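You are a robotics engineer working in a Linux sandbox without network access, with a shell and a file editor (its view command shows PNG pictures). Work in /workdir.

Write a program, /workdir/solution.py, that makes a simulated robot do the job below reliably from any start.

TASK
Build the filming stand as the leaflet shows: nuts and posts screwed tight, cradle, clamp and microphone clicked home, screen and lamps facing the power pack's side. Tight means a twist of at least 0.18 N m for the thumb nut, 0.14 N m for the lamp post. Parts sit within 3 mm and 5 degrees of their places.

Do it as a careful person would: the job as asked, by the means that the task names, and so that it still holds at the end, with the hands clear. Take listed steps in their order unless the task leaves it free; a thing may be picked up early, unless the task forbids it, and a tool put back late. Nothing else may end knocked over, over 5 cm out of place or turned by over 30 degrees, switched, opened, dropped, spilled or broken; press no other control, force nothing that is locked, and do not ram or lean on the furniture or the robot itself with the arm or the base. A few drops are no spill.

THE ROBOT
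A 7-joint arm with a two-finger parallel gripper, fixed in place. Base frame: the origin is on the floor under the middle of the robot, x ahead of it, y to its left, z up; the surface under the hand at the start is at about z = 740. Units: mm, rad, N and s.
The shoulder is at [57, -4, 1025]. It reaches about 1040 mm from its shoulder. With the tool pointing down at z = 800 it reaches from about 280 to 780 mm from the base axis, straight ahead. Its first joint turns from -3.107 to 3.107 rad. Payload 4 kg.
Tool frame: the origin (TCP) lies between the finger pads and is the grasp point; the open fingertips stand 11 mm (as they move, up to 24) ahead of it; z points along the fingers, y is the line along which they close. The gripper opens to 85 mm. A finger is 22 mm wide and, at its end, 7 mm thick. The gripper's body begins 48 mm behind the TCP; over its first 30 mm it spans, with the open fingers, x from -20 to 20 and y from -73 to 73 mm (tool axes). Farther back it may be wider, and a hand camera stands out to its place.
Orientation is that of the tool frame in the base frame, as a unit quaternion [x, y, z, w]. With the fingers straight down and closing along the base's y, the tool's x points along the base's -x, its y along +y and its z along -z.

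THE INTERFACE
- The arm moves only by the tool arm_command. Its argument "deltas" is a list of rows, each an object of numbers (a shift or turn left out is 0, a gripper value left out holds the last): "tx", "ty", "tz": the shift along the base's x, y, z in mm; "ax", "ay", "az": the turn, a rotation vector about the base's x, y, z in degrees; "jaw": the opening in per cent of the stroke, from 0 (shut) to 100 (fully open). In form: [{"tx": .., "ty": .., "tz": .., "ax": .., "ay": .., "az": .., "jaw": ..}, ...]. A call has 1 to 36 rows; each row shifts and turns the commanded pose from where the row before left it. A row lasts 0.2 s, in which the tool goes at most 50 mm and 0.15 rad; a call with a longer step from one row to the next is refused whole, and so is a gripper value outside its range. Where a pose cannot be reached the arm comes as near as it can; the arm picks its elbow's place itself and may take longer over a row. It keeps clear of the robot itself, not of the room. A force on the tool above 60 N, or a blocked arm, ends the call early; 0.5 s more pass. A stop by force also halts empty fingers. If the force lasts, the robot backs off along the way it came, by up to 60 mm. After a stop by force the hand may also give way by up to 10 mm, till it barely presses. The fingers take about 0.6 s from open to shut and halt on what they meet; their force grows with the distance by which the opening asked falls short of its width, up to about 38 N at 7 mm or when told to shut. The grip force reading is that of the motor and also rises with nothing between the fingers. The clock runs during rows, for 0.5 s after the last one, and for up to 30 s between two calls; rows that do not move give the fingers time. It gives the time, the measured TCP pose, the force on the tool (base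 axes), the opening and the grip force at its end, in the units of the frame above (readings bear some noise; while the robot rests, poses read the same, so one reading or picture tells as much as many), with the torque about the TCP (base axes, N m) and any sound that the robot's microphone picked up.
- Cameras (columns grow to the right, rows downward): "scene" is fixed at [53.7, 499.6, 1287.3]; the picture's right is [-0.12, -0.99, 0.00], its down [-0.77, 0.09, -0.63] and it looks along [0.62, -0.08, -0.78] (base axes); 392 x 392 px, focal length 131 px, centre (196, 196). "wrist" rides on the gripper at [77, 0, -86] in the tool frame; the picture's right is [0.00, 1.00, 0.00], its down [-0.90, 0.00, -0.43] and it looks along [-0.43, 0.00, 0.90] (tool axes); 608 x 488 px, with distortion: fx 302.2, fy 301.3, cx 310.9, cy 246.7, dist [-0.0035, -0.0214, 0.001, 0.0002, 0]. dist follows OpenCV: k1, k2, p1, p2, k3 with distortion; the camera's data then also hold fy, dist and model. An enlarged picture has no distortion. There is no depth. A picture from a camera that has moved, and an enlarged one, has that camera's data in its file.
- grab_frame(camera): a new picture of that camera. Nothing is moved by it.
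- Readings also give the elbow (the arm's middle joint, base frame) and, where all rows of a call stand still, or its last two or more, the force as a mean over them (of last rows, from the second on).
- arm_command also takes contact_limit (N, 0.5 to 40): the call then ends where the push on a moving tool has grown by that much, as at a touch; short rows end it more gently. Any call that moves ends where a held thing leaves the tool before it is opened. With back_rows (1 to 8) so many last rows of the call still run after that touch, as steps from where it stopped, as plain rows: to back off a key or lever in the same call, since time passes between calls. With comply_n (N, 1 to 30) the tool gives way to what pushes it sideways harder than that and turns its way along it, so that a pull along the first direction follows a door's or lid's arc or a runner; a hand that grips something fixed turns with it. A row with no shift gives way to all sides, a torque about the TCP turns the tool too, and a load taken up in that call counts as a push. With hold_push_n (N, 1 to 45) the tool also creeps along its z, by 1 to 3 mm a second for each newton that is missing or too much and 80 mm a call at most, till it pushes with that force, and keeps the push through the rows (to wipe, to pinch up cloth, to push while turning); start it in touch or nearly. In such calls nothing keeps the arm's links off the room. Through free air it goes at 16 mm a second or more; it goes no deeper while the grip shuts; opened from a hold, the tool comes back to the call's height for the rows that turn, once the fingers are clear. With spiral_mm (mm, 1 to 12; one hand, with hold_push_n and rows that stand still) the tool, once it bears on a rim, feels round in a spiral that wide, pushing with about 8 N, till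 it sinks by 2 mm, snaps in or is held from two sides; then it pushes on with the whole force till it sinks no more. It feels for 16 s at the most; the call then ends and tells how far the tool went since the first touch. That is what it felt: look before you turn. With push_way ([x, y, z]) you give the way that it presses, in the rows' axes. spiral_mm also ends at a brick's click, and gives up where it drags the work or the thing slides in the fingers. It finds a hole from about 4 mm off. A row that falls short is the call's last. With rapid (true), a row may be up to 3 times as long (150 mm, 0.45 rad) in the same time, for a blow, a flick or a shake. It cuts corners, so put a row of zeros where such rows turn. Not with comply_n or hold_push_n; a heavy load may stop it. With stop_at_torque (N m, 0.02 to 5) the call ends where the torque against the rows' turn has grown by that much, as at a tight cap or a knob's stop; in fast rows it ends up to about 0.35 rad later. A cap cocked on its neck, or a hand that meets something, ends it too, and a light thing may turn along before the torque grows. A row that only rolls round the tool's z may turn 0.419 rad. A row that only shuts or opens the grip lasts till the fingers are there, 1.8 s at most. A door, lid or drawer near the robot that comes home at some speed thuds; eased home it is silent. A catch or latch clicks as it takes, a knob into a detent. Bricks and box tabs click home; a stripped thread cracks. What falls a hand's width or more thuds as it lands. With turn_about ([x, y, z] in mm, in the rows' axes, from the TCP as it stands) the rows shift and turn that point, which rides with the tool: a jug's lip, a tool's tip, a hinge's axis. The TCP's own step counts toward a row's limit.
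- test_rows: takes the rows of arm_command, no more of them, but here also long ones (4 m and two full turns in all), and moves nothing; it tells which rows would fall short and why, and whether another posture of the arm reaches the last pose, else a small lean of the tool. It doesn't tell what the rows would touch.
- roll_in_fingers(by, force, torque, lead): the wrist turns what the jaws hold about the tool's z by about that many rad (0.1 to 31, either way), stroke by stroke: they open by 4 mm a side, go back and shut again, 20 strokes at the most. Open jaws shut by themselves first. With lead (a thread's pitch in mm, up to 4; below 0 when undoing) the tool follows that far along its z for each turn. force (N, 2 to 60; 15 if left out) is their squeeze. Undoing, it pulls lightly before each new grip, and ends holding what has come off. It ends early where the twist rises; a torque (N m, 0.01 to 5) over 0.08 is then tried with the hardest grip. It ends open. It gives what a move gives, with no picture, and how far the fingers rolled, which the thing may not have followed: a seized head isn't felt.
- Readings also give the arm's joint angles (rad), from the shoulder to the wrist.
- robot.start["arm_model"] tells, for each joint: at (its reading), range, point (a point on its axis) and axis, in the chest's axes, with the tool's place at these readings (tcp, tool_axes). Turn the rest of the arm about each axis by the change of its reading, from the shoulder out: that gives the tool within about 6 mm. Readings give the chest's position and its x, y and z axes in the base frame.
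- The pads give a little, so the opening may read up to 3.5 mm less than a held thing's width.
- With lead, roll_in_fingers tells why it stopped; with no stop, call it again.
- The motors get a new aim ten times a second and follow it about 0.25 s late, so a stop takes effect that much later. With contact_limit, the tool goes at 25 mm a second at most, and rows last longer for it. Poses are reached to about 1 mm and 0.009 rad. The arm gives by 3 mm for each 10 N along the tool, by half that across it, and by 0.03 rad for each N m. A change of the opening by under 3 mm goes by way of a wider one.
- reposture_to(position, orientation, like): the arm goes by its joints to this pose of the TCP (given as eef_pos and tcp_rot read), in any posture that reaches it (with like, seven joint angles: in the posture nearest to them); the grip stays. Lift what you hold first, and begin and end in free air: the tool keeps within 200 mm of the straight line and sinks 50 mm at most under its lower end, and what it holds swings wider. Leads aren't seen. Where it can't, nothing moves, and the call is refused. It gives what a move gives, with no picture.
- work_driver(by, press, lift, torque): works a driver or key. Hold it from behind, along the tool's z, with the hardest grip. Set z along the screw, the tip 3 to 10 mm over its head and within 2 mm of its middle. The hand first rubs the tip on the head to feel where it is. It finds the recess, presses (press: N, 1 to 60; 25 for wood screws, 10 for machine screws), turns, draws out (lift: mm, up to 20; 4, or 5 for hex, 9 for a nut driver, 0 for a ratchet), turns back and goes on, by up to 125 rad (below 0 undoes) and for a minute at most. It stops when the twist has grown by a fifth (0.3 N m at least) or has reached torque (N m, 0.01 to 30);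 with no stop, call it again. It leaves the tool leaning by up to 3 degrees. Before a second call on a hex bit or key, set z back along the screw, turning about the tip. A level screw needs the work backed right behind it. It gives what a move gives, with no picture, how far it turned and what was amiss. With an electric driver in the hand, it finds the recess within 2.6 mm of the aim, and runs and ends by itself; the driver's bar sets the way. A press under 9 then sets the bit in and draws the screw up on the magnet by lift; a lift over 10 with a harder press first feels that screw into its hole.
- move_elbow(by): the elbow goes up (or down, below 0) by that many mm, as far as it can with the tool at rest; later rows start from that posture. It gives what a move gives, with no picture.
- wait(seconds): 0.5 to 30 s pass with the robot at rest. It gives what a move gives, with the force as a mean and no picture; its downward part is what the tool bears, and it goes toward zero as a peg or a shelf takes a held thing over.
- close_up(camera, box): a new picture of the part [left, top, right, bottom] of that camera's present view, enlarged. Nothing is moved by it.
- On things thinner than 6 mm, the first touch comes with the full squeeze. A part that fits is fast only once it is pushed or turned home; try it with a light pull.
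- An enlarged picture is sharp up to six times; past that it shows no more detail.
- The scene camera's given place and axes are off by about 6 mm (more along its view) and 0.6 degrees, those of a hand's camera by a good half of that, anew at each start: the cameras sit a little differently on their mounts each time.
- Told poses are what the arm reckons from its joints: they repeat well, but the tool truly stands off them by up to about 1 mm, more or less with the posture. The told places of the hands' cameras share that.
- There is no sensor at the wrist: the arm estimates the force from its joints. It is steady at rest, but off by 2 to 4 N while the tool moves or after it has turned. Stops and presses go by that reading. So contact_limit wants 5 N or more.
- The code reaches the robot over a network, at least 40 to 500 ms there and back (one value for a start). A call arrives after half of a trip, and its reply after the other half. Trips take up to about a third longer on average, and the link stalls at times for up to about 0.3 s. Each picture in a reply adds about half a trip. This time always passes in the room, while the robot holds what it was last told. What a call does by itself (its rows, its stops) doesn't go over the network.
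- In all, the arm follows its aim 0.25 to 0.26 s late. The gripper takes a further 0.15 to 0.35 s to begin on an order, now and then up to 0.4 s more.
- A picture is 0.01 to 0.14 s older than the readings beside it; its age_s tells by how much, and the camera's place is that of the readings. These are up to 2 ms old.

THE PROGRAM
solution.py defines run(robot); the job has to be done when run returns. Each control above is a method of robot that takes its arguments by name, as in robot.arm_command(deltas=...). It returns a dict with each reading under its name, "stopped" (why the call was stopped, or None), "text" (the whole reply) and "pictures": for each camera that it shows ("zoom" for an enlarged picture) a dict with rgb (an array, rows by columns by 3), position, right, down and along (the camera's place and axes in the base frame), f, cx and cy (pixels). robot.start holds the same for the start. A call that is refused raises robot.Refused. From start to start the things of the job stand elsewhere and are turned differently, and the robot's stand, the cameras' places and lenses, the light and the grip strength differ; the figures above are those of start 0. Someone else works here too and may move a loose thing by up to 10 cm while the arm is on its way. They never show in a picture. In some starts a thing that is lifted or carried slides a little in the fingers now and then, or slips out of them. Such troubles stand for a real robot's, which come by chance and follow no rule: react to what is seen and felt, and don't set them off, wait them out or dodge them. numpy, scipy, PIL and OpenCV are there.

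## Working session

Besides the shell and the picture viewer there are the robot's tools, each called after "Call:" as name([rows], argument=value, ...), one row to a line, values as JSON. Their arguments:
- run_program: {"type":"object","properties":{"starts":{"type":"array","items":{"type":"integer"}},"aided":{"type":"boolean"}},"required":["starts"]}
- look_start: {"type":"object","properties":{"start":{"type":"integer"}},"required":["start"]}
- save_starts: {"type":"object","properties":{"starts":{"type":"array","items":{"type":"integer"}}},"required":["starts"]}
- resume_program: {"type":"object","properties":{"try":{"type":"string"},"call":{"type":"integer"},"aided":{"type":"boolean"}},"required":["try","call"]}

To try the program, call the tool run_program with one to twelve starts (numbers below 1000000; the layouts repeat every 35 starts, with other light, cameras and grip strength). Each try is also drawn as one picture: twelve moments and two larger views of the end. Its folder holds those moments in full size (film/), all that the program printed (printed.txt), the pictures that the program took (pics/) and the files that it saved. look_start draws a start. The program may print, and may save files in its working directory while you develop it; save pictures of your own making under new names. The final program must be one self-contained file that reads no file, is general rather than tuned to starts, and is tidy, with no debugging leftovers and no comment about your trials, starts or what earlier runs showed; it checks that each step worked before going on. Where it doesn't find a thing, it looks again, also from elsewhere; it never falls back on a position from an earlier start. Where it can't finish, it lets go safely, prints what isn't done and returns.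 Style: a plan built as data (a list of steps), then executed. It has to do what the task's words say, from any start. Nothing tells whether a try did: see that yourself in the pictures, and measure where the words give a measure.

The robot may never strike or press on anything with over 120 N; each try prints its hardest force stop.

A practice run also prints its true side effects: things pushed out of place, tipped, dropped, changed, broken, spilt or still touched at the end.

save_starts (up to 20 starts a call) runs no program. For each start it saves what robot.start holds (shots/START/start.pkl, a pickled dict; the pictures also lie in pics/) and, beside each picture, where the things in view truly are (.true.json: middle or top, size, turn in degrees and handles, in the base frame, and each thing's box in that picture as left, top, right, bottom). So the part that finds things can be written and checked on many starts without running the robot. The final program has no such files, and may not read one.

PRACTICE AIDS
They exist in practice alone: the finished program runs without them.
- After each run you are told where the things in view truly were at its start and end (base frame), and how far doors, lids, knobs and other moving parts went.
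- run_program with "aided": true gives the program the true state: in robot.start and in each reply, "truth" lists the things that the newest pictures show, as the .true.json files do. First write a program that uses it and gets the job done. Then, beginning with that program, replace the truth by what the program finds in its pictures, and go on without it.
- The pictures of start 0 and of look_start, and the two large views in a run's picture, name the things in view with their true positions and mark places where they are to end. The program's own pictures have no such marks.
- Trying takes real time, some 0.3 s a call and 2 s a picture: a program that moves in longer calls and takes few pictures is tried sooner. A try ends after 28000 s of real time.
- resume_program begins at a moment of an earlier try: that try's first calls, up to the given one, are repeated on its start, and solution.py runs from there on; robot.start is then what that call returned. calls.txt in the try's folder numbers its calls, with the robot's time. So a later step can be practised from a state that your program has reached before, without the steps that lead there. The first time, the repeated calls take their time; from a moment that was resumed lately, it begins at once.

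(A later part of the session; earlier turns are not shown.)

```bash
cd /workdir && sed -n 1,345p src/f_builder.py
```

```text
# ---------------------------------------------------------------- grasps

STANDOFF = 42.0
HEADROOM = 160 * UP
ASIDES = [0 * UP] + [span * turn(z=angle)[:3, 0] for span in (15, 40) for angle in range(0, 360, 45)]


@dataclass
class Grasp:
    """hold is the tool's pose in the part's frame, way_out the offsets that lift the part free.

    The part goes from the pose origin to the pose goal; with a direct grasp that is its seat.
    """
    grip: Grip
    hold: np.ndarray
    opening: float
    way_out: list
    origin: np.ndarray
    goal: np.ndarray
    direct: bool = True


def grasp_poses(part, leans, floor):
    """Tool poses at which the fingers close on the part, each with its cost and its grip, the cheapest first."""
    options = []
    for grip in part.kind.grips:
        for closing in np.array(grip.ways) @ part.pose[:3, :3].T:
            if abs(closing[2]) < 0.6:
                level = pointing_down(heading(closing) - 90)
                upright = shift(*carry(part.pose, grip.point)) @ turn_onto(level[:3, 1], closing) @ level
                awkward = grip.cost + abs(polar(upright)[3] + 180) / 60 + 100 * abs(closing[2])
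                for lean in leans:
                    leaned = upright @ turn(y=lean)
                    tried = sum(np.abs(np.diag(inverse(bad) @ leaned)).min() > 0.93 for bad in part.bad_grasps)
                    options += [(awkward + 40 * tried + abs(lean) + 6 * abs(cant) + 2 * (grip.depth - depth),
                                 grip, leaned, cant, depth)
                                for cant in ((0, -4, 4, -8, 8) if len(leans) > 1 else (0,))
                                for depth in (grip.depth, grip.depth / 2, 0.5, -2.5)
                                if depth * np.cos(np.radians(lean)) + PAD.high[0] * np.sin(np.radians(abs(lean))) > 1.5]
    for cost, grip, leaned, cant, depth in sorted(options, key=lambda option: option[0]):
        pose = leaned @ turn(x=cant) @ shift(z=depth - fingertip(grip.width))
        if reachable(pose):
            rise = max(0.0, floor + min(2.0, (leaned[2, 3] - floor) / 3) - lowest(hand(pose, grip.width)))
            if rise < 12:
                yield cost, grip, shift(z=rise) @ pose


def squared(hold, grip):
    """The hold, once the pads have drawn the part into their middle and laid it flat against themselves."""
    closing = max(grip.ways, key=lambda way: way @ hold[:3, 1])
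    hold = shift(*grip.point) @ turn_onto(hold[:3, 1], closing) @ inverse(shift(*grip.point)) @ hold
    return hold @ shift(y=carry(inverse(hold), grip.point)[1])


def has_access(pose, opening, others):
    """Whether the hand, this far open, gets to the pose from above and along its fingers, and away again."""
    back = -STANDOFF * pose[:3, 2]
    return gap(hand(pose, opening), others, 1) > 0.3 and passes(hand(pose, opening), [back, back + HEADROOM], others)


def choose_goal(scene, hold, grip, goals, others):
    """The handiest of the goals at which a part in this hold can be put down and let go, or None."""
    ends = [(goal @ hold, goal) for goal in goals if (goal @ hold)[2, 2] < -0.5]
    for end, goal in sorted(ends, key=lambda item: abs(polar(item[0])[3] + 170)):
        shut = hand(end, grip.width)
        if (reachable(end) and lowest(shut) > scene.level + 0.3 and gap(shut, others, 1) > 0.3
                and has_access(end, grip.width + 10, others) and passes(shut, [HEADROOM], others)):
            return goal
    return None


def choose_grasp(scene, part, goals, leans, rise):
    """The best grasp that is free both where the part is and at one of the goals, or None.

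    The part has to go up by rise before it can go aside, out from under what overhangs it.
    """
    riders = scene.riders(part)
    own = [thing.body for thing in (part, *riders)]
    all_others, others = scene.bodies(part, *riders), scene.bodies(part, part.holder, *riders)
    ways = [[rise * UP, rise * UP + aside, HEADROOM + aside] for aside in ASIDES]
    ways = [way for way in ways if passes(own, way, others)]
    best, least = None, np.inf
    for cost, grip, pose in grasp_poses(part, leans, max(scene.level, 0 if part.holder else lowest(own))):
        if cost >= least or not ways:
            break
        hold = inverse(part.pose) @ pose
        if (gap(hand(pose, grip.width), all_others, 1) < 0.3
                or gap(hand(part.pose @ squared(hold, grip), grip.width + 5), own, 2) < 1.5):
            continue
        tightness, spare = min((2 * (12 - gap(hand(pose, grip.width + spare), others, 12)) + (20 - spare) / 2, spare)
                               for spare in (9, 20))
        opening = min(grip.width + spare, FULL_OPENING)
        goal = choose_goal(scene, squared(hold, grip), grip, goals, all_others) if cost + tightness < least else None
        if goal is None or not has_access(pose, opening, others):
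            continue
        for up, aside, away in ways:
            total = cost + tightness + length(aside - up) / 2
            if (total < least and reachable(shift(*aside[:2], 20) @ pose, 729)
                    and passes(hand(pose, grip.width), [up, aside, away], others)):
                way_out = [up, aside] if length(aside - up) else []
                best, least = Grasp(grip, hold, opening, [*way_out, aside + 18 * UP], part.pose, goal), total
    log("  grasp cost", least, best and (best.grip.point, best.grip.width, best.opening, polar(part.pose @ best.hold), best.way_out[-1]))  #dev
    return best


# ---------------------------------------------------------------- the work

ALL_LEANS = range(-50, 51, 5)
PITCH = 1.25


@dataclass
class Step:
    """A part goes onto the thing named base, with its origin at seat in that thing's frame.

    depth: how far it goes in from the first touch; locked: a later part holds it down; tippy: its base sits loosely;
    thread: how much of the depth is screwed; twist: what makes it tight (N m).
    """
    name: str
    kind: str
    base: str
    seat: tuple
    depth: float
    click: bool = False
    locked: bool = False
    tippy: bool = False
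    thread: float = 0.0
    twist: float = 0.0

    @property
    def fast(self):
        return self.click or self.thread > 0


class Builder:
    def __init__(self, robot):
        self.arm = Arm(robot)
        self.scene = Scene()
        self.built = {}
        self.held = None
        self.grasp = None
        self.in_hand = None

    # ------------------------------------------------------------ getting about

    def load(self, pose, *openings):
        """The bodies that ride with the tool at this pose, with room for the part to slide."""
        part = [(self.held.kind.shape, shift(z=-sag) @ pose @ self.in_hand) for sag in (0, 10) if self.held]
        return hand(pose, self.arm.opening, *openings) + part

    def obstacles(self):
        return self.scene.bodies(*([self.held, *self.scene.riders(self.held)] if self.held else []))

    def route(self, goal, *openings):
        """Poses that lead up, and those that lead across and down to the goal, high enough to clear all that is known."""
        arm, others = self.arm, self.obstacles()
        for height in range(70, 400, 15):
            start, end = (drawn_in(shift(z=max(0.0, self.scene.level + height - lowest(self.load(pose)))) @ pose)
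                          for pose in (arm.pose, goal))
            across = arm.swing(start, end)
            if all(gap(self.load(pose, *openings), others, 14) >= 14 for pose in [start, *across]):
                return straight(arm.pose, start, 25), across + straight(end, goal, 25)
        raise Trouble("there is no free way")

    def travel(self, goal, opening=None):
        """Goes to the goal, and sets the fingers' opening once they are in free air."""
        for _ in range(2):
            up, onward = self.route(goal, opening or self.arm.opening)
            stopped = self.arm.follow(up + onward, opening, len(up) - 1)
            log("  travel", brief(goal), "rows", len(up), len(onward), stopped, state(self.arm) if stopped else "", brief(self.arm.pose) if stopped else "")  #dev
            self.feel_part()
            if stopped != FELL_SHORT or length(self.arm.reply["force"]) > 8:
                break
        if stopped:
            raise Trouble(f"the arm stopped on its way ({stopped})")

    def look_at(self, point, distance, roll=None):
        """A wide view of the point from above, with the tool rolled as nearly as it can be."""
        wish = polar(self.arm.pose)[3] if roll is None else wrapped(roll + 180) - 180
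        for roll in sorted(range(-340, -19, 20), key=lambda r: abs(r - wish)):
            for farther in (0, 40, 80):
                pose = pointing_at(point, distance + farther, roll)
                if pose is not None and gap(self.load(pose, FULL_OPENING), self.obstacles()) >= 25:
                    self.travel(pose, None if self.held else FULL_OPENING)
                    return self.arm.picture()
        raise Trouble("a place is out of sight")

    # ------------------------------------------------------------ finding things

    def work_places(self):
        """Points near the red cross bar, which shows from afar; the foot stands beside it."""
        arm, level = self.arm, self.scene.level
        under_hand = np.array([*arm.pose[:2, 3], level])
        strips = [strip for picture in arm.robot.start["pictures"].values()
                  for strip in red_strips(View(picture, Mount(), FULL_OPENING), level)[:1]]
        for strip in strips:
            yield strip - 110 * turn(z=bearing(strip))[:3, 0]
        for roll in (-30, -130, -230, -330):
            strips += red_strips(self.look_at(under_hand, 400, roll), level)[:1]
        for strip in (*strips[::-1], under_hand):
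            for aside in (0, -50, 50):
                yield strip - 150 * turn(z=bearing(strip) + aside)[:3, 0]

    def find_foot(self):
        for place in self.work_places():
            if 280 < length((place - SHOULDER)[:2]) < 800:
                self.scene.scan(["foot"], [self.look_at(place, 310, -70)], place, 260)
                for foot in self.scene.named("foot"):
                    if self.calibrate_on(foot):
                        self.built["foot"] = foot
                        foot.fitted = True
                        return
                    self.scene.forget(foot)
        raise Trouble("the foot is nowhere to be seen")

    def calibrate_on(self, foot):
        """Learns how the camera sits, from the finger pads and from the foot seen all round."""
        arm, views, sightings = self.arm, [], []
        for roll in (-80, -180, -280):
            views.append(self.look_at(foot.pose[:3, 3], 190, roll))
            if roll != -180:
                view = arm.picture(np.vstack([carry(pose, PAD.corners) for _, pose in views[-1].fingers]))
                links = [(LINKS, pose) for _, pose in view.fingers]
                sightings += [(PAD, pose, [view], (0.1, 0.1, 0.2, 0, 0, 0), links) for _, pose in view.fingers]
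        trials = []
        for rise in (0, -7, 7, -14, 14):
            arm.mount.pose, pose = np.eye(4), shift(z=rise) @ foot.pose
            for reach, spread, pads in ((8, 0, []), (8, 0, []), (4, 3, sightings), (2, 3, sightings)):
                pose = calibrate(arm.mount, [(FOOT, pose, views, (8, 8, spread, 0, 0, 3), ()), *pads], reach)[0]
            match = min(np.mean([edge_match(FOOT, pose, view)[0] for view in views]),
                        np.mean([Trace(view, PAD, at, 0.8, links).hits().mean() for _, at, (view,), _, links in sightings]))
            trials.append((match, arm.mount.pose, pose))
        match, arm.mount.pose, foot.pose = max(trials, key=lambda trial: trial[0])
        log("mount", difference(arm.mount.pose, np.eye(4)), "foot", brief(foot.pose), match, [round(float(t[0]), 2) for t in trials])  #dev
        if match < 0.5:
            arm.mount.pose = np.eye(4)
            return False
        self.scene.level, self.scene.front = foot.pose[2, 3], heading(foot.pose[:3, 0])
        return True

    def survey(self, distance=300, roll=-330):
        """Looks over the table round the foot and notes what stands there. Tells the views."""
        foot = self.built["foot"]
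        spots = [(x, -110) for x in (-360, -120, 120, 360)] + [(x, 150) for x in (360, 120, -120, -360)]
        views = []
        for x, y in spots:
            with suppress(Trouble):
                views.append(self.look_at(carry(foot.pose, [x, y, 0]), distance, roll))
        self.scene.scan(GROUPS, views, foot.middle, 620)
        return views

    def seek(self, kind, place):
        """Looks for a part round the place where it was last."""
        place = np.array([*place[:2], self.scene.level])
        views = [self.look_at(place, 290, roll) for roll in (-120, -240)]
        self.scene.scan([name for name in GROUPS if name.startswith(kind.name)], views, place, 200)
        self.scene.scan_fallen(kind, views, place, 240)

    def find_stand(self):
        """Corrects the pose of the foot with all that is built on it."""
        foot = self.built["foot"]
        views = [self.look_at(foot.middle, 260, roll) for roll in (-120, -240)]
        if self.scene.measure(foot, views, 6, 0.5) < 0.5:
            found = Scene().sightings(FOOT, shift(z=self.scene.level), 360, views, foot.middle, 150)
            score, pose = max(found, key=lambda item: item[0], default=(0, None))
            if score > likeness(*foot.body, views) + 0.1:
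                self.scene.place(foot, pose)
        return views

    def look_round(self, thing, distance=85):
        """Close views of a thing from its two broad sides."""
        longest = np.argmax((thing.kind.shape.high - thing.kind.shape.low) * np.linalg.norm(thing.pose[:2, :3], axis=0))
        across = heading(thing.pose[:3, longest]) + 90 - bearing(thing.middle)
        return [self.look_at(thing.middle, distance, across + side) for side in (0, 180)]

    def study(self, part):
        """Measures a part from near by and checks its neighbours. Tells the views, or None if something had moved."""
        scene = self.scene
        views = [self.look_at(part.middle, 170)]
        match, share = scene.match(self.built["foot"], views)
        if share > 0.2 and match < 0.2:
            self.find_stand()
        gone = scene.review(views, part.middle, 140)
        if not gone and (part.kind.two_faced or part.upset):
            views += self.look_round(part)
            gone = scene.review(views[1:], part.middle, 1)
        for thing in gone:
            log("  GONE", thing.kind.name)  #dev
            self.seek(thing.kind, thing.middle)
        if gone:
            return None
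        if part.kind.two_faced and part.holder and not part.on_stand:
            scene.measure(part.holder, views, 3, PLAIN)
        scene.measure(part, views, 1.5, rise=0.5 * (len(views) > 1), tilt=1.0 * (len(views) > 1))
        if part.kind.period == 360:
            scene.tell_front(part, views[1:])
        return views

    def find(self, kind, near):
        """The loose part of this kind that is nearest to these bodies, with the views in which it was measured."""
        for sweep in (None, None, None, (300, -180), None, (220, -60), None):
            if self.scene.loose(kind.name):
                part = min(self.scene.loose(kind.name), key=lambda part: (
                    not part.on_stand, len(part.bad_grasps), not part.upset, gap(near, [part.body], 100)))
                views = self.study(part)
                if views:
                    return part, views
            elif sweep:
                self.scene.scan_fallen(kind, self.survey(*sweep), self.built["foot"].middle, 620)
        raise Trouble(f"no {kind.name} is to be seen")

    # ------------------------------------------------------------ holding

    def close_on(self, part, grasp, views):
        """Puts the fingers round the part, watching that it stays where it is, and shuts them."""
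        arm, name = self.arm, part.kind.name

        def look_again():
            views.append(arm.picture(part.corners))
            self.scene.measure(part, views, 1.5, rise=1)
            if self.scene.match(part, views[-1:])[0] < PRESENT:
                raise Trouble(f"the {name} has moved")

        self.travel(part.pose @ grasp.hold @ shift(z=-STANDOFF), grasp.opening)
        look_again()
        part.bad_grasps.append(part.pose @ grasp.hold)
        if arm.move(part.pose @ grasp.hold, 4, contact_limit=10):
            log("  blocked", difference(arm.pose, part.pose @ grasp.hold), state(arm))  #dev
            if length(difference(arm.pose, part.pose @ grasp.hold)[:3]) > 3:
                raise Trouble(f"something is in the way to the {name}")
        look_again()
        arm.stay(3, opening=0)
        arm.pose = arm.measured()
        log("  shut", difference(inverse(arm.pose) @ part.pose, inverse(grasp.hold)), state(arm))  #dev
        if not max(grasp.grip.width - 4, grasp.grip.width / 2) < arm.opening < grasp.grip.width + 2.5:
            arm.stay(opening=grasp.opening)
            raise Trouble(f"the fingers missed the {name}")
        self.held, self.grasp = part, grasp
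        self.in_hand = inverse(squared(inverse(part.pose) @ arm.pose, grasp.grip))
        self.lift(grasp.way_out)
        part.holder, part.upset, part.bad_grasps = None, False, []

    def lift(self, way):
```

```bash
cd /workdir && sed -n 346,700p src/f_builder.py; cat src/g_plan.py; cat dev/hooks.py
```

```text
        """Takes the held part through these offsets; one that is caught is left where it was."""
        arm, part, start = self.arm, self.held, self.arm.pose
        for offset in way:
            free = arm.ease(drawn_in(shift(*offset) @ start, 730))
            log("  lifted", free, state(arm))  #dev
            self.feel_part()
            if not free:
                arm.ease(start)
                self.let_go(start @ self.in_hand)
                part.upset = True
                raise Trouble(f"the {part.kind.name} is caught")

    def has_slipped(self):
        return self.held is not None and self.arm.opening < 0.55 * self.grasp.grip.width

    def feel_part(self):
        if self.has_slipped():
            raise Trouble(f"the {self.held.kind.name} has slipped out")

    def watch_part(self, view):
        """Follows a part that has slid down or swung in the fingers."""
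        shape, pose = self.held.kind.shape, view.tool @ self.in_hand
        frame = shift(*carry(pose, self.grasp.grip.point)) @ pointing_down(heading(view.tool[:3, 1]) - 90)

        def fitted(change, spread, reach):
            found = fit(shape, frame @ change @ inverse(frame) @ pose, [view], spread, reach, frame=frame)
            return edge_match(shape, found, view)[0], found

        kept = fitted(np.eye(4), (0.1, 0.1, 0.1, 0.1, 0.2, 0.2), 0.5)[0]
        changes = [shift(z=drop) @ turn(y=swing) for drop in (0, 3, 6, 9, 12, 16, -3, -6) for swing in (0, -7, 7)]
        match, found = max((fitted(change, (0.3, 0.1, 2, 0.1, 3, 0.2), 2) for change in changes[:1 if kept > 0.7 else None]),
                           key=lambda item: item[0] - length(difference(item[1], pose)[3:]) / 100)
        log("   hold", "SLID" if match > kept + 0.16 else "", difference(inverse(frame) @ found, inverse(frame) @ pose), kept, match, snap(view, (shape, found)))  #dev
        if match > kept + 0.16:
            self.in_hand = inverse(view.tool) @ found
        self.scene.place(self.held, view.tool @ self.in_hand)
        view.fingers.append(self.held.body)

    def look_past_part(self, goal):
        """A view of the held part and the place that it goes to."""
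        corners = self.held.kind.shape.corners
        view = self.arm.picture(np.vstack([carry(goal, corners * [1, 1, 0]), carry(self.arm.pose @ self.in_hand, corners)]), 18)
        self.watch_part(view)
        return view

    def height_over(self, goal):
        return (self.arm.measured() @ self.in_hand)[2, 3] - goal[2, 3]

    def over(self, goal, height):
        """The tool pose that holds the part this high above the goal."""
        return shift(z=height) @ goal @ inverse(self.in_hand)

    def lower(self, goal, heights, force=7.0):
        """Lowers the part by way of these heights, and tells whether a touch stopped it."""
        stopped = self.arm.follow([self.over(goal, height) for height in heights], contact_limit=force)
        log("  lowered", bool(stopped), difference(self.arm.measured() @ self.in_hand, goal), state(self.arm))  #dev
        self.feel_part()
        return bool(stopped)

    def let_go(self, pose):
        """Leaves the part, which now has this pose, and draws the hand back."""
        self.scene.place(self.held, pose)
        self.held = None
        self.arm.stay(opening=self.grasp.grip.width + 10)
        self.draw_back()

    def draw_back(self):
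        self.arm.move(drawn_in(self.arm.pose @ shift(z=-STANDOFF)), 8)

    def set_down(self, goal):
        self.travel(self.over(goal, 40))
        self.look_past_part(goal)
        self.lower(goal, [*range(40, 5, -5), *np.arange(4, -8, -1.5)])
        if self.height_over(goal) > 8:
            raise Trouble("something lies where the part was to be set down")
        self.let_go(goal)

    def take(self, step):
        """Takes a part in a grasp that suits its seat; one that is too far or has toppled is set down anew first."""
        kind = KINDS[step.kind]
        for _ in range(5):
            part, views = self.find(kind, [(kind.shape, self.seat_of(step))])
            seats = [self.seat_of(step) @ twin for twin in kind.twins]
            rise = step.depth if part.on_stand else 15 if part.holder else 0.5
            direct = None
            if not step.thread or part.pose[2, 2] > 0.995:
                direct = choose_grasp(self.scene, part, seats, [0] if step.thread else ALL_LEANS, rise)
            self.close_on(part, direct or self.choose_regrasp(part, rise), views)
            if direct:
                return
            self.set_down(self.grasp.goal)
        raise Trouble(f"the {kind.name} can't be brought into a good grasp")

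    def make_room(self, step):
        """Sets aside the loose parts that stand where this step's part goes, or would be caught under it."""
        shape, seat = KINDS[step.kind].shape, self.seat_of(step)
        column = [(shape, shift(z=-drop) @ seat) for drop in np.arange(0, seat[2, 3] - self.scene.level, 10)]

        def hinders(part):
            return gap(column[:1], [part.body]) < 2 if part.holder else gap(column, [part.body]) < 10

        for name in sorted({part.kind.name for part in self.scene.loose() if hinders(part)} - {step.kind}):
            for _ in range(KINDS[name].count):
                if any(hinders(part) for part in self.scene.loose(name)):
                    part, views = self.find(KINDS[name], column)
                    self.close_on(part, self.choose_regrasp(part, 15), views)
                    self.set_down(self.grasp.goal)

    def choose_regrasp(self, part, rise):
        """A grasp to stand the part upright in a free place, or else on a side from which it can be righted."""
        for stance in part.kind.stances:
            graspable = np.abs(np.array(part.kind.grips[0].ways) @ stance[2, :3]).min() < 0.3
            if stance[2, 2] > 0.9 or graspable and stance[2, 2] > -0.5 and stance[2, :3] @ part.pose[2, :3] < 0.9:
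                for place in self.scene.free_places(part)[:9:4]:
                    goals = [shift(*place) @ turn(z=yaw) @ shift(*-carry(stance, part.kind.shape.middle)[:2]) @ stance
                             for yaw in range(0, 360, 45)]
                    grasp = choose_grasp(self.scene, part, goals, ALL_LEANS, rise)
                    if grasp:
                        grasp.direct = False
                        return grasp
        raise Trouble(f"the {part.kind.name} can't be grasped where it is")

    # ------------------------------------------------------------ fitting

    def seat_of(self, step):
        base = self.built[step.base]
        guide = base if base.kind.period >= 180 else self.built["foot"]
        return shift(*carry(base.pose, step.seat)) @ turn(z=heading(guide.pose[:3, 0]))

    def goal_of(self, step):
        """That one of the seat's like poses which the grasp was chosen for."""
        seats = [self.seat_of(step) @ twin for twin in KINDS[step.kind].twins]
        return max(seats, key=lambda seat: seat[:3, 0] @ self.grasp.goal[:3, 0])

    def aim(self, step, doubting):
        """Brings the part just above its seat, with both measured in the same pictures."""
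        arm, scene, base = self.arm, self.scene, self.built[step.base]
        views = []
        self.travel(self.over(self.goal_of(step), max(step.depth + 28, scene.level + 75 - self.seat_of(step)[2, 3])))
        for height in (step.depth + 7, step.depth + 3):
            views.append(self.look_past_part(self.goal_of(step)))
            scene.measure(self.built["foot"], views, 2, 0, spin=0.1)
            scene.measure(base, views, 1.2, slide=0.5 if step.tippy else 0.25, spin=1 if step.tippy else 0.05)
            match, share = scene.match(base, views[-1:])
            if doubting and share > 0.12 and match < 0.3:
                raise Trouble(f"the {step.base} has moved")
            arm.move(self.over(self.goal_of(step), height), 5, contact_limit=7)
            self.feel_part()
        arm.pose = arm.measured()

    def probe(self, step):
        """Finds the way into a base that tips easily, by light touches under which it must stay still. Tells the goal."""
        arm, base = self.arm, self.built[step.base]

        def lean():
            view = self.look_past_part(goal)
            seen = settle(*base.body, [view], 4, self.scene.screens(base.body, [view], base))
            return length(difference(seen, base.pose)[:2])

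        for aside in ((0, 0), (0, 0.8), (1.2, 0.4), (-1.2, 0.4), (0, -0.8), (2.4, 0.2), (-2.4, 0.2)):
            goal = self.seat_of(step) @ shift(*aside) @ inverse(self.seat_of(step)) @ self.goal_of(step)
            touched = self.lower(goal, step.depth + np.arange(6 if any(aside) else 3, -11, -2.0), 5)
            leaning = lean()  #dev
            log("  probe", aside, touched, leaning)  #dev
            if not touched and lean() < 2:
                return goal
            arm.move(self.over(goal, step.depth + 6), 4)
        raise Trouble(f"the {step.kind} did not go in")

    def insert(self, step):
        """Lowers the part onto its seat or its thread; where it bears on a rim, it feels for the way in.

        Tells whether it was felt to be home; if not, it is far enough in to sink home when let go.
        """
        arm = self.arm
        goal = self.probe(step) if step.tippy else self.goal_of(step)

        def home():
            return "snap" in arm.heard if step.click else self.height_over(goal) < step.thread + 1.8

        def entered():
            return not step.fast and self.height_over(goal) < step.depth - 8

        entry = np.arange(step.depth + 3, max(step.depth - 6, step.thread + 3), -1.5) - 14 * step.tippy
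        self.lower(goal, [*entry, *np.arange(entry[-1] - 3, step.thread + 3, -4), *(step.thread + np.arange(3, -5, -1.5))])
        if not home():
            self.look_past_part(goal)
        for width in (2, 3.5):
            if not home() and not step.tippy and not (entered() and width > 2):
                arm.stay(8, hold_push_n=22 if step.click else 9, spiral_mm=width, push_way=[0, 0, -1])
                log("  spiral", difference(arm.measured() @ self.in_hand, goal), state(arm))  #dev
                self.feel_part()
        if not (home() or entered()):
            raise Trouble(f"the {step.kind} did not go in")
        return home()

    def run_down(self, step):
        """Spins the part most of the way down its thread, in long strokes with a light grip."""
        arm, width = self.arm, self.grasp.grip.width
        bottom = (self.seat_of(step) @ self.grasp.hold)[2, 3]
        left = 360 * step.thread / PITCH - 100
        for _ in range(12):
            begin = polar(arm.pose)[3]
            stroke = min(left, begin + 337)
            arm.roll(stroke, PITCH * stroke / 360, stop_at_torque=0.3)
            left -= begin - polar(arm.pose)[3]
            log("  stroke", left, self.height_over(self.seat_of(step)), state(arm))  #dev
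            arm.stay(opening=width + 9)
            back = 30 * int(((-22 if left > 20 else -90) - polar(arm.pose)[3]) / 30)
            arm.roll(-back, arm.pose[2, 3] - bottom - 0.5 - PITCH * left / 360)
            if left <= 20:
                return
            arm.stay(opening=width - 5)

    def tighten(self, step):
        """Turns the part on till its twist stops the wrist, then firms it up by as much as that reading may err."""
        def stops(by, torque):
            reply = self.arm.call("roll_in_fingers", by=by, force=25, torque=torque, lead=PITCH)
            log("  rolled", by, torque, self.height_over(self.seat_of(step)), state(self.arm))  #dev
            return "torque asked" in reply["text"]

        stopped = 0
        for _ in range(6):
            if stops(1 if stopped % 2 else 8, step.twist + 0.05):
                stopped += 1
                if stops(0.7, step.twist + 0.15) or stopped == 2:
                    return
            else:
                stopped = 0
        raise Trouble(f"the {step.kind} does not get tight")

    def sits(self, step, part, views, slack, **freedom):
        """Whether the views show the part at its seat, within slack mm."""
        match = self.scene.measure(part, views, 3, PRESENT, spin=3, **freedom)
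        miss = difference(part.pose, self.seat_of(step))
        turned = wrapped(heading(part.pose[:3, 0]) - heading(self.built["foot"].pose[:3, 0]), part.kind.period or 1)
        log("  check", step.name, match, miss[:3], turned, angle_between(part.pose[:3, 2], UP))  #dev
        return (match >= PRESENT and length(miss[:3]) < slack and angle_between(part.pose[:3, 2], UP) < 5
                and (abs(turned) < 4 or step.thread > 0))

    def check(self, step, part, views):
        """Makes sure that the part sits at its seat: by these views, or else by close ones from two sides."""
        seat = part.pose
        if not (views and self.sits(step, part, views, 2.5)):
            self.scene.place(part, seat)
            views = self.look_round(part, 110)
            self.scene.measure(self.built["foot"], views, 3, 0.5)
            seat = part.pose
            if not self.sits(step, part, views, 3, rise=3, tilt=2):
                part.upset = True
                raise Trouble(f"the {step.name} does not sit right")
        self.scene.place(part, seat)

    def attempt(self, step):
        fresh = self.held is None
        if fresh:
            self.make_room(step)
            self.take(step)
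        part, self.arm.heard = self.held, ""
        self.aim(step, fresh)
        home = self.insert(step)
        part.holder = self.built[step.base]
        try:
            if step.thread:
                self.run_down(step)
                self.tighten(step)
        finally:
            self.let_go(self.goal_of(step))
        self.check(step, part, [self.arm.picture(part.corners, 15)] if home else [])
        part.fitted = True
        self.built[step.name] = part

    def recover(self, step):
        """Gets the hand into free air and looks for what may have changed."""
        arm, part = self.arm, self.held
        arm.pause()
        if self.has_slipped():
            self.held = None
            self.scene.forget(part)
            self.draw_back()
            self.seek(part.kind, arm.pose[:3, 3])
        elif part:
            self.lift([(step.depth + 10) * UP])
        else:
            self.draw_back()
        self.find_stand()

    def carry_out(self, step, tries=8):
        log("STEP", step.name)  #dev
        for count in range(tries):
            try:
                if count:
                    self.recover(step)
                if self.held and (count % 3 == 0 or not self.grasp.direct):
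                    self.set_down(self.grasp.origin)
                return self.attempt(step)
            except Trouble as trouble:
                log("TROUBLE", trouble)  #dev
                if count == tries - 1:
                    raise

    def inspect(self, steps):
        """Looks over the finished stand and puts right what has shifted since it was fitted."""
        views = self.find_stand()
        for step in steps:
            part = self.built[step.name]
            if not step.fast and not step.locked:
                try:
                    self.check(step, part, views)
                except Trouble:
                    self.built.pop(step.name).fitted = False
                    self.carry_out(step, 3)

    def withdraw(self):
        """Puts back what the hand still holds, and raises the hand clear of the work."""
        if self.held and not self.has_slipped():
            with suppress(Trouble):
                self.lift([30 * UP])
                self.set_down(self.grasp.origin)
        if self.held:
            self.arm.ease(shift(z=self.scene.level - lowest(self.load(self.arm.pose))) @ self.arm.pose, 7)
            self.let_go(self.arm.pose @ self.in_hand)
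        self.arm.move(drawn_in(shift(z=max(0.0, self.scene.level + 330 - self.arm.pose[2, 3])) @ self.arm.pose, 700))


# ---------------------------------------------------------------- the leaflet's steps

SIDES = (("left", -1), ("right", 1))
PLAN = [
    Step("remote", "remote", "foot", (55, -36, 14), 5),
    Step("power pack", "power pack", "foot", (-30, -36, 14), 6),
    *[Step(f"{side} spacer", "spacer", "foot", (94 * sign, 28, 14), 58, locked=True) for side, sign in SIDES],
    Step("cross bar", "cross bar", "foot", (0, 28, 49), 23, locked=True),
    *[Step(f"{side} thumb nut", "thumb nut", "foot", (94 * sign, 28, 57), 15, thread=7.5, twist=0.18)
      for side, sign in SIDES],
    *[Step(f"{side} lamp post", "lamp post", "cross bar", (148 * sign, 0, 8), 9, thread=3.7, twist=0.14)
      for side, sign in SIDES],
    Step("cradle", "cradle", "cross bar", (0, 0, 8), 7, click=True),
    *[Step(f"{side} lamp", "lamp", f"{side} lamp post", (0, 0, 45), 11) for side, _ in SIDES],
    *[Step(f"{side} filter", "filter", f"{side} lamp", (0, -15.2, 4), 44, tippy=True) for side, _ in SIDES],
    Step("phone", "phone", "cradle", (0, 0, 5), 40, locked=True),
    Step("clamp", "clamp", "cradle", (0, 0, 62), 8, click=True),
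    Step("microphone", "microphone", "clamp", (0, 0, 15), 9, click=True),
    Step("windscreen", "windscreen", "microphone", (0, 0, 22), 18),
]


def run(robot):
    robot = Spy(robot)  #dev
    builder = Builder(robot)
    try:
        if not restore(builder):  #dev
            builder.arm.unfold()  #dedent
            builder.find_foot()  #dedent
            builder.survey()  #dedent
        for step in PLAN:
            if step.name in builder.built: continue  #dev
            save(builder)  #dev
            builder.carry_out(step)
        save(builder)  #dev
        builder.inspect(PLAN)
    except Trouble as trouble:
        print(f"Not done: {', '.join(step.name for step in PLAN if step.name not in builder.built)} ({trouble})")
    with suppress(Trouble):
        builder.withdraw()


# ---- development hooks
import pickle as _pk, base64 as _b64, time as _tm
np.set_printoptions(suppress=True, linewidth=250, precision=2)
_LOG = open("log.txt", "w"); _N = [0, 0.0]; _T0 = _tm.time()
def log(*a):
    _LOG.write(f"[{_N[0]} {_N[1]:.0f}] " + " ".join(f"{x:.2f}" if isinstance(x, float) else str(np.array(x)) if isinstance(x, tuple) and all(isinstance(y, float) for y in x) else str(x) for x in a) + "\n"); _LOG.flush()
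def brief(p): return np.r_[p[:3, 3], heading(p[:3, 0]), angle_between(p[:3, 2], [0, 0, 1])].round(1)
def state(arm):
    r = arm.reply
    extra = [l for l in r["text"].split("\n") if l.split(":")[0] not in ("time", "eef_pos", "tcp_rot", "force", "wrist_torque", "gripper_width", "finger_force", "joint angles", "elbow", "chest position", "chest axes")]
    return f"F{r['force']} T{r['wrist_torque']} w{r['gripper_width']} g{r['finger_force']} " + " | ".join(extra)
def snap(view, body, screens=()):
    im = np.clip(255 * (view.rgb[..., ::-1] / 255.) ** (1 / 1.5), 0, 255).astype(np.uint8).copy()
    t = Trace(view, *body, 1, [*view.fingers, *screens])
    if t.share:
        for p, h in zip(t.pixels, t.hits()): cv2.circle(im, tuple(np.round(p * 16).astype(int)), 16, (0, 255, 0) if h > .5 else (0, 0, 255), -1, cv2.LINE_AA, 4)
    view.n = getattr(view, "n", -1) + 1
    name = f"v{_N[0]}{'abcdefghijklmnopqrstuvwxyz'[view.n % 26]}"
    _SNAPS[name] = (cv2.imencode(".jpg", im[::-1, ::-1])[1].tobytes(), body[1], view.mount.pose, view.fingers[0][1], [k for k, v in KINDS.items() if v.shape is body[0]], [([k for k, v in KINDS.items() if v.shape is s], p) for s, p in screens])
    _pk.dump((name, _SNAPS.pop(name)), _SF); _SF.flush()
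    return name
_TF = open("truth.pkl", "wb"); _SNAPS = {}; _LT = []; _SF = open("snaps.pkl", "wb"); _ST = {}
class Spy:
    def __init__(s, r): s.r = r; s.start = r.start; s.Refused = r.Refused
    def __getattr__(s, n):
        def f(**k):
            _N[0] += 1
            rep = getattr(s.r, n)(**k); _N[1] = rep.get("time", _N[1])
            if rep.get("truth"): _pk.dump((_N[0], rep["truth"]), _TF); _TF.flush(); _LT[:] = rep["truth"]
            for l in rep["text"].split("\n"):
                if l.startswith("heard") and "snap" not in l or l.startswith("stopped") and not any(w in l for w in ("as much as was asked", "torque", "sank")): log("NOTE", n, l)
            return rep
        return f
def save(b):
    T = b.scene.things
    _ST[_N[0]] = dict(mount=b.arm.mount.pose, offset=b.arm.offset, level=b.scene.level, front=b.scene.front, lens={k: v for k, v in b.arm.lens.items() if k != "rgb"},
        things=[(t.kind.name, t.pose, T.index(t.holder) if t.holder in T else None, t.fitted) for t in T], built={k: T.index(v) for k, v in b.built.items()},
        reply={k: v for k, v in b.arm.reply.items() if k not in ("pictures", "truth")}, n=_N[0])
    _pk.dump(_ST, open("states.pkl", "wb")); log("SAVED", _N[0], "real", round(_tm.time() - _T0), "cpu", round(_tm.process_time()))
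_STATE = None
def restore(b):
    if not _STATE: return False
    d = _STATE; b.arm.mount.pose = d["mount"]; b.arm.offset = d["offset"]; b.scene.level = d["level"]; b.scene.front = d.get("front", 0); b.arm.pose = b.arm.measured()
    T = b.scene.things = [Thing(KINDS[n], p, None, f) for n, p, h, f in d["things"]]
    for t, x in zip(T, d["things"]): t.holder = None if x[2] is None else T[x[2]]
    b.built = {k: T[i] for k, i in d["built"].items()}; _N[0] = d["n"]
    return True
_Spy0 = Spy.__init__
def _spy_init(s, r):
    _Spy0(s, r)
    if _STATE: s.start = {**_STATE["reply"], "pictures": {"wrist": {**_STATE["lens"], "rgb": np.zeros((488, 608, 3), np.uint8)}}}
Spy.__init__ = _spy_init
```

Call:
run_program(starts=[2,7,12,17,21,26], aided=true)

```text
start 2: the program ran to its end; ended at 932 s after 432 calls; force stops 0; side effects: none; picture: runs/015_start2/film.png
truly, at the start (base frame, mm): cross bar middle [502.0, 478.0, 759.0], turned -44.0 degrees; video lamp middle [258.0, 355.0, 764.0], turned -102.0 degrees; warm filter middle [690.0, 390.0, 775.0], turned -48.0 degrees; spacer tube middle [352.0, 297.0, 757.0], turned 175.0 degrees; video lamp middle [784.0, 226.0, 764.0], turned -82.0 degrees; warm filter middle [746.0, 328.0, 775.0], turned -48.0 degrees; filming phone middle [342.0, 680.0, 774.0], turned -37.0 degrees; power pack middle [543.0, 241.0, 752.0], turned -122.0 degrees; shutter remote middle [469.0, 137.0, 747.0], turned 54.0 degrees; thumb nut middle [362.0, 223.0, 747.0], turned 9.0 degrees; lamp post middle [645.0, 160.0, 768.0], turned 166.0 degrees; lamp post middle [698.0, 181.0, 768.0], turned 88.0 degrees; phone cradle middle [253.0, 635.0, 771.0], turned -42.0 degrees; stand foot middle [411.0, 398.0,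 776.0], turned -45.0 degrees; bar rest middle [502.0, 478.0, 745.0], turned 46.0 degrees; filter block middle [718.0, 359.0, 750.0], turned -48.0 degrees
truly, at the end (base frame, mm): cross bar middle [457.0, 440.0, 762.0], turned -87.0 degrees; video lamp middle [324.0, 362.0, 764.0], turned -50.0 degrees; warm filter middle [643.0, 355.0, 741.0], turned -46.0 degrees; spacer tube middle [370.0, 327.0, 757.0], turned 165.0 degrees; video lamp middle [693.0, 299.0, 766.0], turned -73.0 degrees; warm filter middle [703.0, 291.0, 741.0], turned -48.0 degrees; filming phone middle [320.0, 646.0, 750.0], turned -44.0 degrees; power pack middle [513.0, 288.0, 752.0], turned -120.0 degrees; shutter remote middle [460.0, 142.0, 747.0], turned 78.0 degrees; thumb nut middle [382.0, 228.0, 753.0], turned 60.0 degrees; lamp post middle [645.0, 160.0, 768.0], turned 164.0 degrees; lamp post middle [700.0, 182.0, 768.0], turned 74.0 degrees; phone cradle middle [252.0, 633.0, 771.0], turned -41.0 degrees; microphone middle [357.0, 444.0, 764.0], turned -119.0 degrees; stand foot middle [411.0, 398.0, 776.0], turned -45.0 degrees; bar rest middle [502.0, 478.0, 745.0], turned 46.0 degrees

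start 7: the program ran to its end; ended at 837 s after 422 calls; force stops 0; side effects: none; picture: runs/015_start7/film.png
truly, at the start (base frame, mm): cross bar middle [503.0, 419.0, 759.0], turned -45.0 degrees; spacer tube middle [90.0, 588.0, 757.0], turned 36.0 degrees; video lamp middle [301.0, 234.0, 764.0], turned -156.0 degrees; warm filter middle [653.0, 183.0, 775.0], turned -13.0 degrees; spacer tube middle [187.0, 334.0, 757.0], turned -90.0 degrees; video lamp middle [529.0, 132.0, 764.0], turned -11.0 degrees; warm filter middle [735.0, 165.0, 775.0], turned -13.0 degrees; filming phone middle [313.0, 652.0, 774.0], turned -50.0 degrees; foam windscreen middle [84.0, 383.0, 755.0], turned 55.0 degrees; power pack middle [603.0, 56.0, 752.0], turned 178.0 degrees; shutter remote middle [625.0, 397.0, 747.0], turned 152.0 degrees; thumb nut middle [94.0, 443.0, 747.0], turned 32.0 degrees; lamp post middle [267.0, 318.0, 768.0], turned 110.0 degrees; thumb nut middle [99.0, 515.0, 747.0], turned -47.0 degrees; lamp post middle [398.0, 105.0, 768.0], turned -6.0 degrees; phone cradle middle [243.0, 563.0, 771.0], turned -43.0 degrees
truly, at the end (base frame, mm): cross bar middle [504.0, 420.0, 759.0], turned -45.0 degrees; spacer tube middle [206.0, 418.0, 750.0], turned -17.0 degrees; video lamp middle [355.0, 207.0, 757.0], turned 143.0 degrees; warm filter middle [560.0, 184.0, 741.0], turned -115.0 degrees; spacer tube middle [188.0, 335.0, 757.0], turned -103.0 degrees; video lamp middle [515.0, 140.0, 764.0], turned -7.0 degrees; warm filter middle [653.0, 279.0, 741.0], turned 5.0 degrees; filming phone middle [314.0, 653.0, 775.0], turned -51.0 degrees; foam windscreen middle [85.0, 384.0, 755.0], turned 56.0 degrees; power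 pack middle [508.0, 230.0, 752.0], turned -147.0 degrees; shutter remote middle [625.0, 400.0, 747.0], turned 157.0 degrees; thumb nut middle [152.0, 441.0, 753.0], turned -12.0 degrees; lamp post middle [380.0, 364.0, 768.0], turned 144.0 degrees; thumb nut middle [354.0, 392.0, 761.0], turned -79.0 degrees; lamp post middle [417.0, 156.0, 768.0], turned 17.0 degrees; phone cradle middle [296.0, 437.0, 757.0], turned -115.0 degrees

start 12: the program ran to its end; ended at 757 s after 365 calls; force stops 0; side effects: live post on the floor; picture: runs/015_start12/film.png
truly, at the start (base frame, mm): cross bar middle [554.0, 449.0, 759.0], turned -39.0 degrees; spacer tube middle [214.0, 326.0, 757.0], turned -68.0 degrees; video lamp middle [454.0, 103.0, 764.0], turned -123.0 degrees; warm filter middle [731.0, 264.0, 775.0], turned -48.0 degrees; spacer tube middle [365.0, 235.0, 757.0], turned -118.0 degrees; video lamp middle [517.0, 188.0, 764.0], turned 160.0 degrees; warm filter middle [788.0, 202.0, 775.0], turned -48.0 degrees; filming phone middle [342.0, 654.0, 774.0], turned -48.0 degrees; foam windscreen middle [277.0, 357.0, 755.0], turned 142.0 degrees; power pack middle [691.0, 82.0, 752.0], turned 8.0 degrees; shutter remote middle [585.0, 115.0, 747.0], turned -86.0 degrees; thumb nut middle [135.0, 521.0, 747.0], turned -96.0 degrees; lamp post middle [283.0, 434.0, 768.0], turned -80.0 degrees; thumb nut middle [186.0, 573.0, 747.0], turned -90.0 degrees; lamp post middle [544.0, 60.0, 768.0], turned -123.0 degrees; phone cradle middle [312.0, 581.0, 771.0], turned -45.0 degrees
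truly, at the end (base frame, mm): cross bar middle [504.0, 401.0, 766.0], turned -7.0 degrees; video lamp middle [504.0, 69.0, 757.0], turned -87.0 degrees; warm filter middle [553.0, 382.0, 749.0], turned 21.0 degrees; video lamp middle [610.0, 188.0, 764.0], turned 161.0 degrees; warm filter middle [774.0, 196.0, 775.0], turned -45.0 degrees; filming phone middle [334.0, 589.0, 760.0], turned -47.0 degrees; power pack middle [664.0, 141.0, 752.0], turned 7.0 degrees; shutter remote middle [592.0, 135.0, 747.0], turned -81.0 degrees; thumb nut middle [364.0, 461.0, 747.0], turned 152.0 degrees; lamp post middle [276.0, 359.0, 751.0], turned 27.0 degrees; thumb nut middle [383.0, 436.0, 763.0], turned -118.0 degrees; phone cradle middle [301.0, 571.0, 774.0], turned -47.0 degrees; top clamp middle [336.0, 273.0, 751.0], turned 35.0 degrees; microphone middle [327.0, 503.0, 749.0], turned 84.0 degrees; stand foot middle [447.0, 362.0, 776.0], turned -45.0 degrees; bar rest middle [554.0, 449.0, 745.0], turned 51.0 degrees

start 17: the program ran to its end; ended at 992 s after 444 calls; force stops 0; side effects: none; picture: runs/015_start17/film.png
truly, at the start (base frame, mm): cross bar middle [521.0, 401.0, 759.0], turned -46.0 degrees; spacer tube middle [242.0, 440.0, 757.0], turned 0.0 degrees; video lamp middle [544.0, 49.0, 764.0], turned 115.0 degrees; warm filter middle [719.0, 204.0, 775.0], turned -58.0 degrees; spacer tube middle [372.0, 682.0, 757.0], turned 105.0 degrees; video lamp middle [782.0, 297.0, 764.0], turned 101.0 degrees; warm filter middle [764.0, 133.0, 775.0], turned -58.0 degrees; filming phone middle [298.0, 642.0, 774.0], turned -44.0 degrees; power pack middle [486.0, 150.0, 752.0], turned 175.0 degrees; shutter remote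 middle [472.0, 32.0, 747.0], turned 85.0 degrees; thumb nut middle [293.0, 269.0, 747.0], turned -33.0 degrees; lamp post middle [405.0, 130.0, 768.0], turned 78.0 degrees; thumb nut middle [223.0, 261.0, 747.0], turned -11.0 degrees; lamp post middle [617.0, 11.0, 768.0], turned -108.0 degrees; phone cradle middle [286.0, 527.0, 771.0], turned -50.0 degrees; microphone middle [170.0, 459.0, 769.0], turned -37.0 degrees
truly, at the end (base frame, mm): cross bar middle [513.0, 406.0, 759.0], turned -47.0 degrees; spacer tube middle [345.0, 387.0, 771.0], turned 23.0 degrees; video lamp middle [583.0, 209.0, 757.0], turned 93.0 degrees; warm filter middle [720.0, 203.0, 775.0], turned -57.0 degrees; video lamp middle [615.0, 374.0, 758.0], turned -135.0 degrees; warm filter middle [715.0, 106.0, 741.0], turned -59.0 degrees; filming phone middle [366.0, 523.0, 768.0], turned -79.0 degrees; foam windscreen middle [331.0, 430.0, 762.0], turned -144.0 degrees; power pack middle [464.0, 234.0, 766.0], turned -164.0 degrees; shutter remote middle [480.0, 63.0, 747.0], turned -170.0 degrees; lamp post middle [406.0, 130.0, 768.0], turned 92.0 degrees; lamp post middle [545.0, 187.0, 768.0], turned -72.0 degrees; phone cradle middle [420.0, 382.0, 764.0], turned -105.0 degrees; microphone middle [296.0, 448.0, 750.0], turned -129.0 degrees; bar rest middle [521.0, 401.0, 745.0], turned 44.0 degrees; stand foot middle [412.0, 327.0, 776.0], turned -45.0 degrees

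start 21: the program ran to its end; ended at 843 s after 431 calls; force stops 0; side effects: none; picture: runs/015_start21/film.png
truly, at the start (base frame, mm): cross bar middle [600.0, 267.0, 759.0], turned -88.0 degrees; video lamp middle [383.0, 44.0, 764.0], turned -125.0 degrees; warm filter middle [613.0, 43.0, 775.0], turned -101.0 degrees; video lamp middle [470.0, 45.0, 764.0], turned 2.0 degrees; warm filter middle [597.0, -40.0, 775.0], turned -101.0 degrees; filming phone middle [627.0, 542.0, 774.0], turned -82.0 degrees; power pack middle [304.0, 25.0, 752.0], turned -98.0 degrees; shutter remote middle [455.0, -149.0, 747.0], turned -156.0 degrees; lamp post middle [737.0, 60.0, 768.0], turned 0.0 degrees; lamp post middle [404.0, 135.0, 768.0], turned -61.0 degrees; phone cradle middle [537.0, 548.0, 771.0], turned -98.0 degrees; top clamp middle [659.0, 314.0, 751.0], turned 83.0 degrees; filter block middle [605.0, 2.0, 750.0], turned -101.0 degrees; bar rest middle [600.0, 267.0, 745.0], turned 2.0 degrees; stand foot middle [472.0, 290.0, 776.0], turned -90.0 degrees; leaflet middle [807.0, 321.0, 873.0], turned -96.0 degrees
truly, at the end (base frame, mm):

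start 26: the program ran to its end; ended at 884 s after 396 calls; force stops 0; side effects: none; picture: runs/015_start26/film.png
truly, at the start (base frame, mm): cross bar middle [613.0, -53.0, 759.0], turned -95.0 degrees; spacer tube middle [303.0, -19.0, 757.0], turned 108.0 degrees; video lamp middle [378.0, -390.0, 764.0], turned -29.0 degrees; warm filter middle [596.0, -281.0, 775.0], turned -88.0 degrees; spacer tube middle [362.0, -143.0, 757.0], turned -20.0 degrees; video lamp middle [827.0, -306.0, 764.0], turned 177.0 degrees; warm filter middle [600.0, -365.0, 775.0], turned -88.0 degrees; filming phone middle [620.0, 252.0, 774.0], turned -90.0 degrees; foam windscreen middle [387.0, 392.0, 755.0], turned 79.0 degrees; power pack middle [484.0, -247.0, 752.0], turned 60.0 degrees; shutter remote middle [373.0, -308.0, 747.0], turned 96.0 degrees; thumb nut middle [362.0, 242.0, 747.0], turned -33.0 degrees; lamp post middle [351.0, -16.0, 768.0], turned -39.0 degrees; thumb nut middle [356.0, 46.0, 747.0], turned 151.0 degrees; lamp post middle [331.0, -222.0, 768.0], turned 61.0 degrees; phone cradle middle [529.0, 203.0, 771.0], turned -94.0 degrees
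truly, at the end (base frame, mm): cross bar middle [571.0, -52.0, 763.0], turned -61.0 degrees; spacer tube middle [366.0, -5.0, 750.0], turned -158.0 degrees; video lamp middle [318.0, -332.0, 764.0], turned -29.0 degrees; warm filter middle [553.0, -191.0, 741.0], turned -68.0 degrees; spacer tube middle [377.0, -134.0, 757.0], turned 6.0 degrees; video lamp middle [823.0, -301.0, 764.0], turned -179.0 degrees; warm filter middle [662.0, -281.0, 741.0], turned -27.0 degrees; filming phone middle [592.0, 100.0, 768.0], turned -126.0 degrees; foam windscreen middle [454.0, 77.0, 756.0], turned -89.0 degrees; power pack middle [419.0, -227.0, 752.0], turned 125.0 degrees; shutter remote middle [373.0, -308.0, 747.0], turned 96.0 degrees; thumb nut middle [461.0, 108.0, 753.0], turned 109.0 degrees; lamp post middle [382.0, -99.0, 751.0], turned -37.0 degrees; thumb nut middle [356.0, 51.0, 747.0], turned 141.0 degrees; lamp post middle [446.0, -92.0, 769.0], turned -179.0 degrees; phone cradle middle [529.0, 90.0, 772.0], turned -131.0 degrees
```

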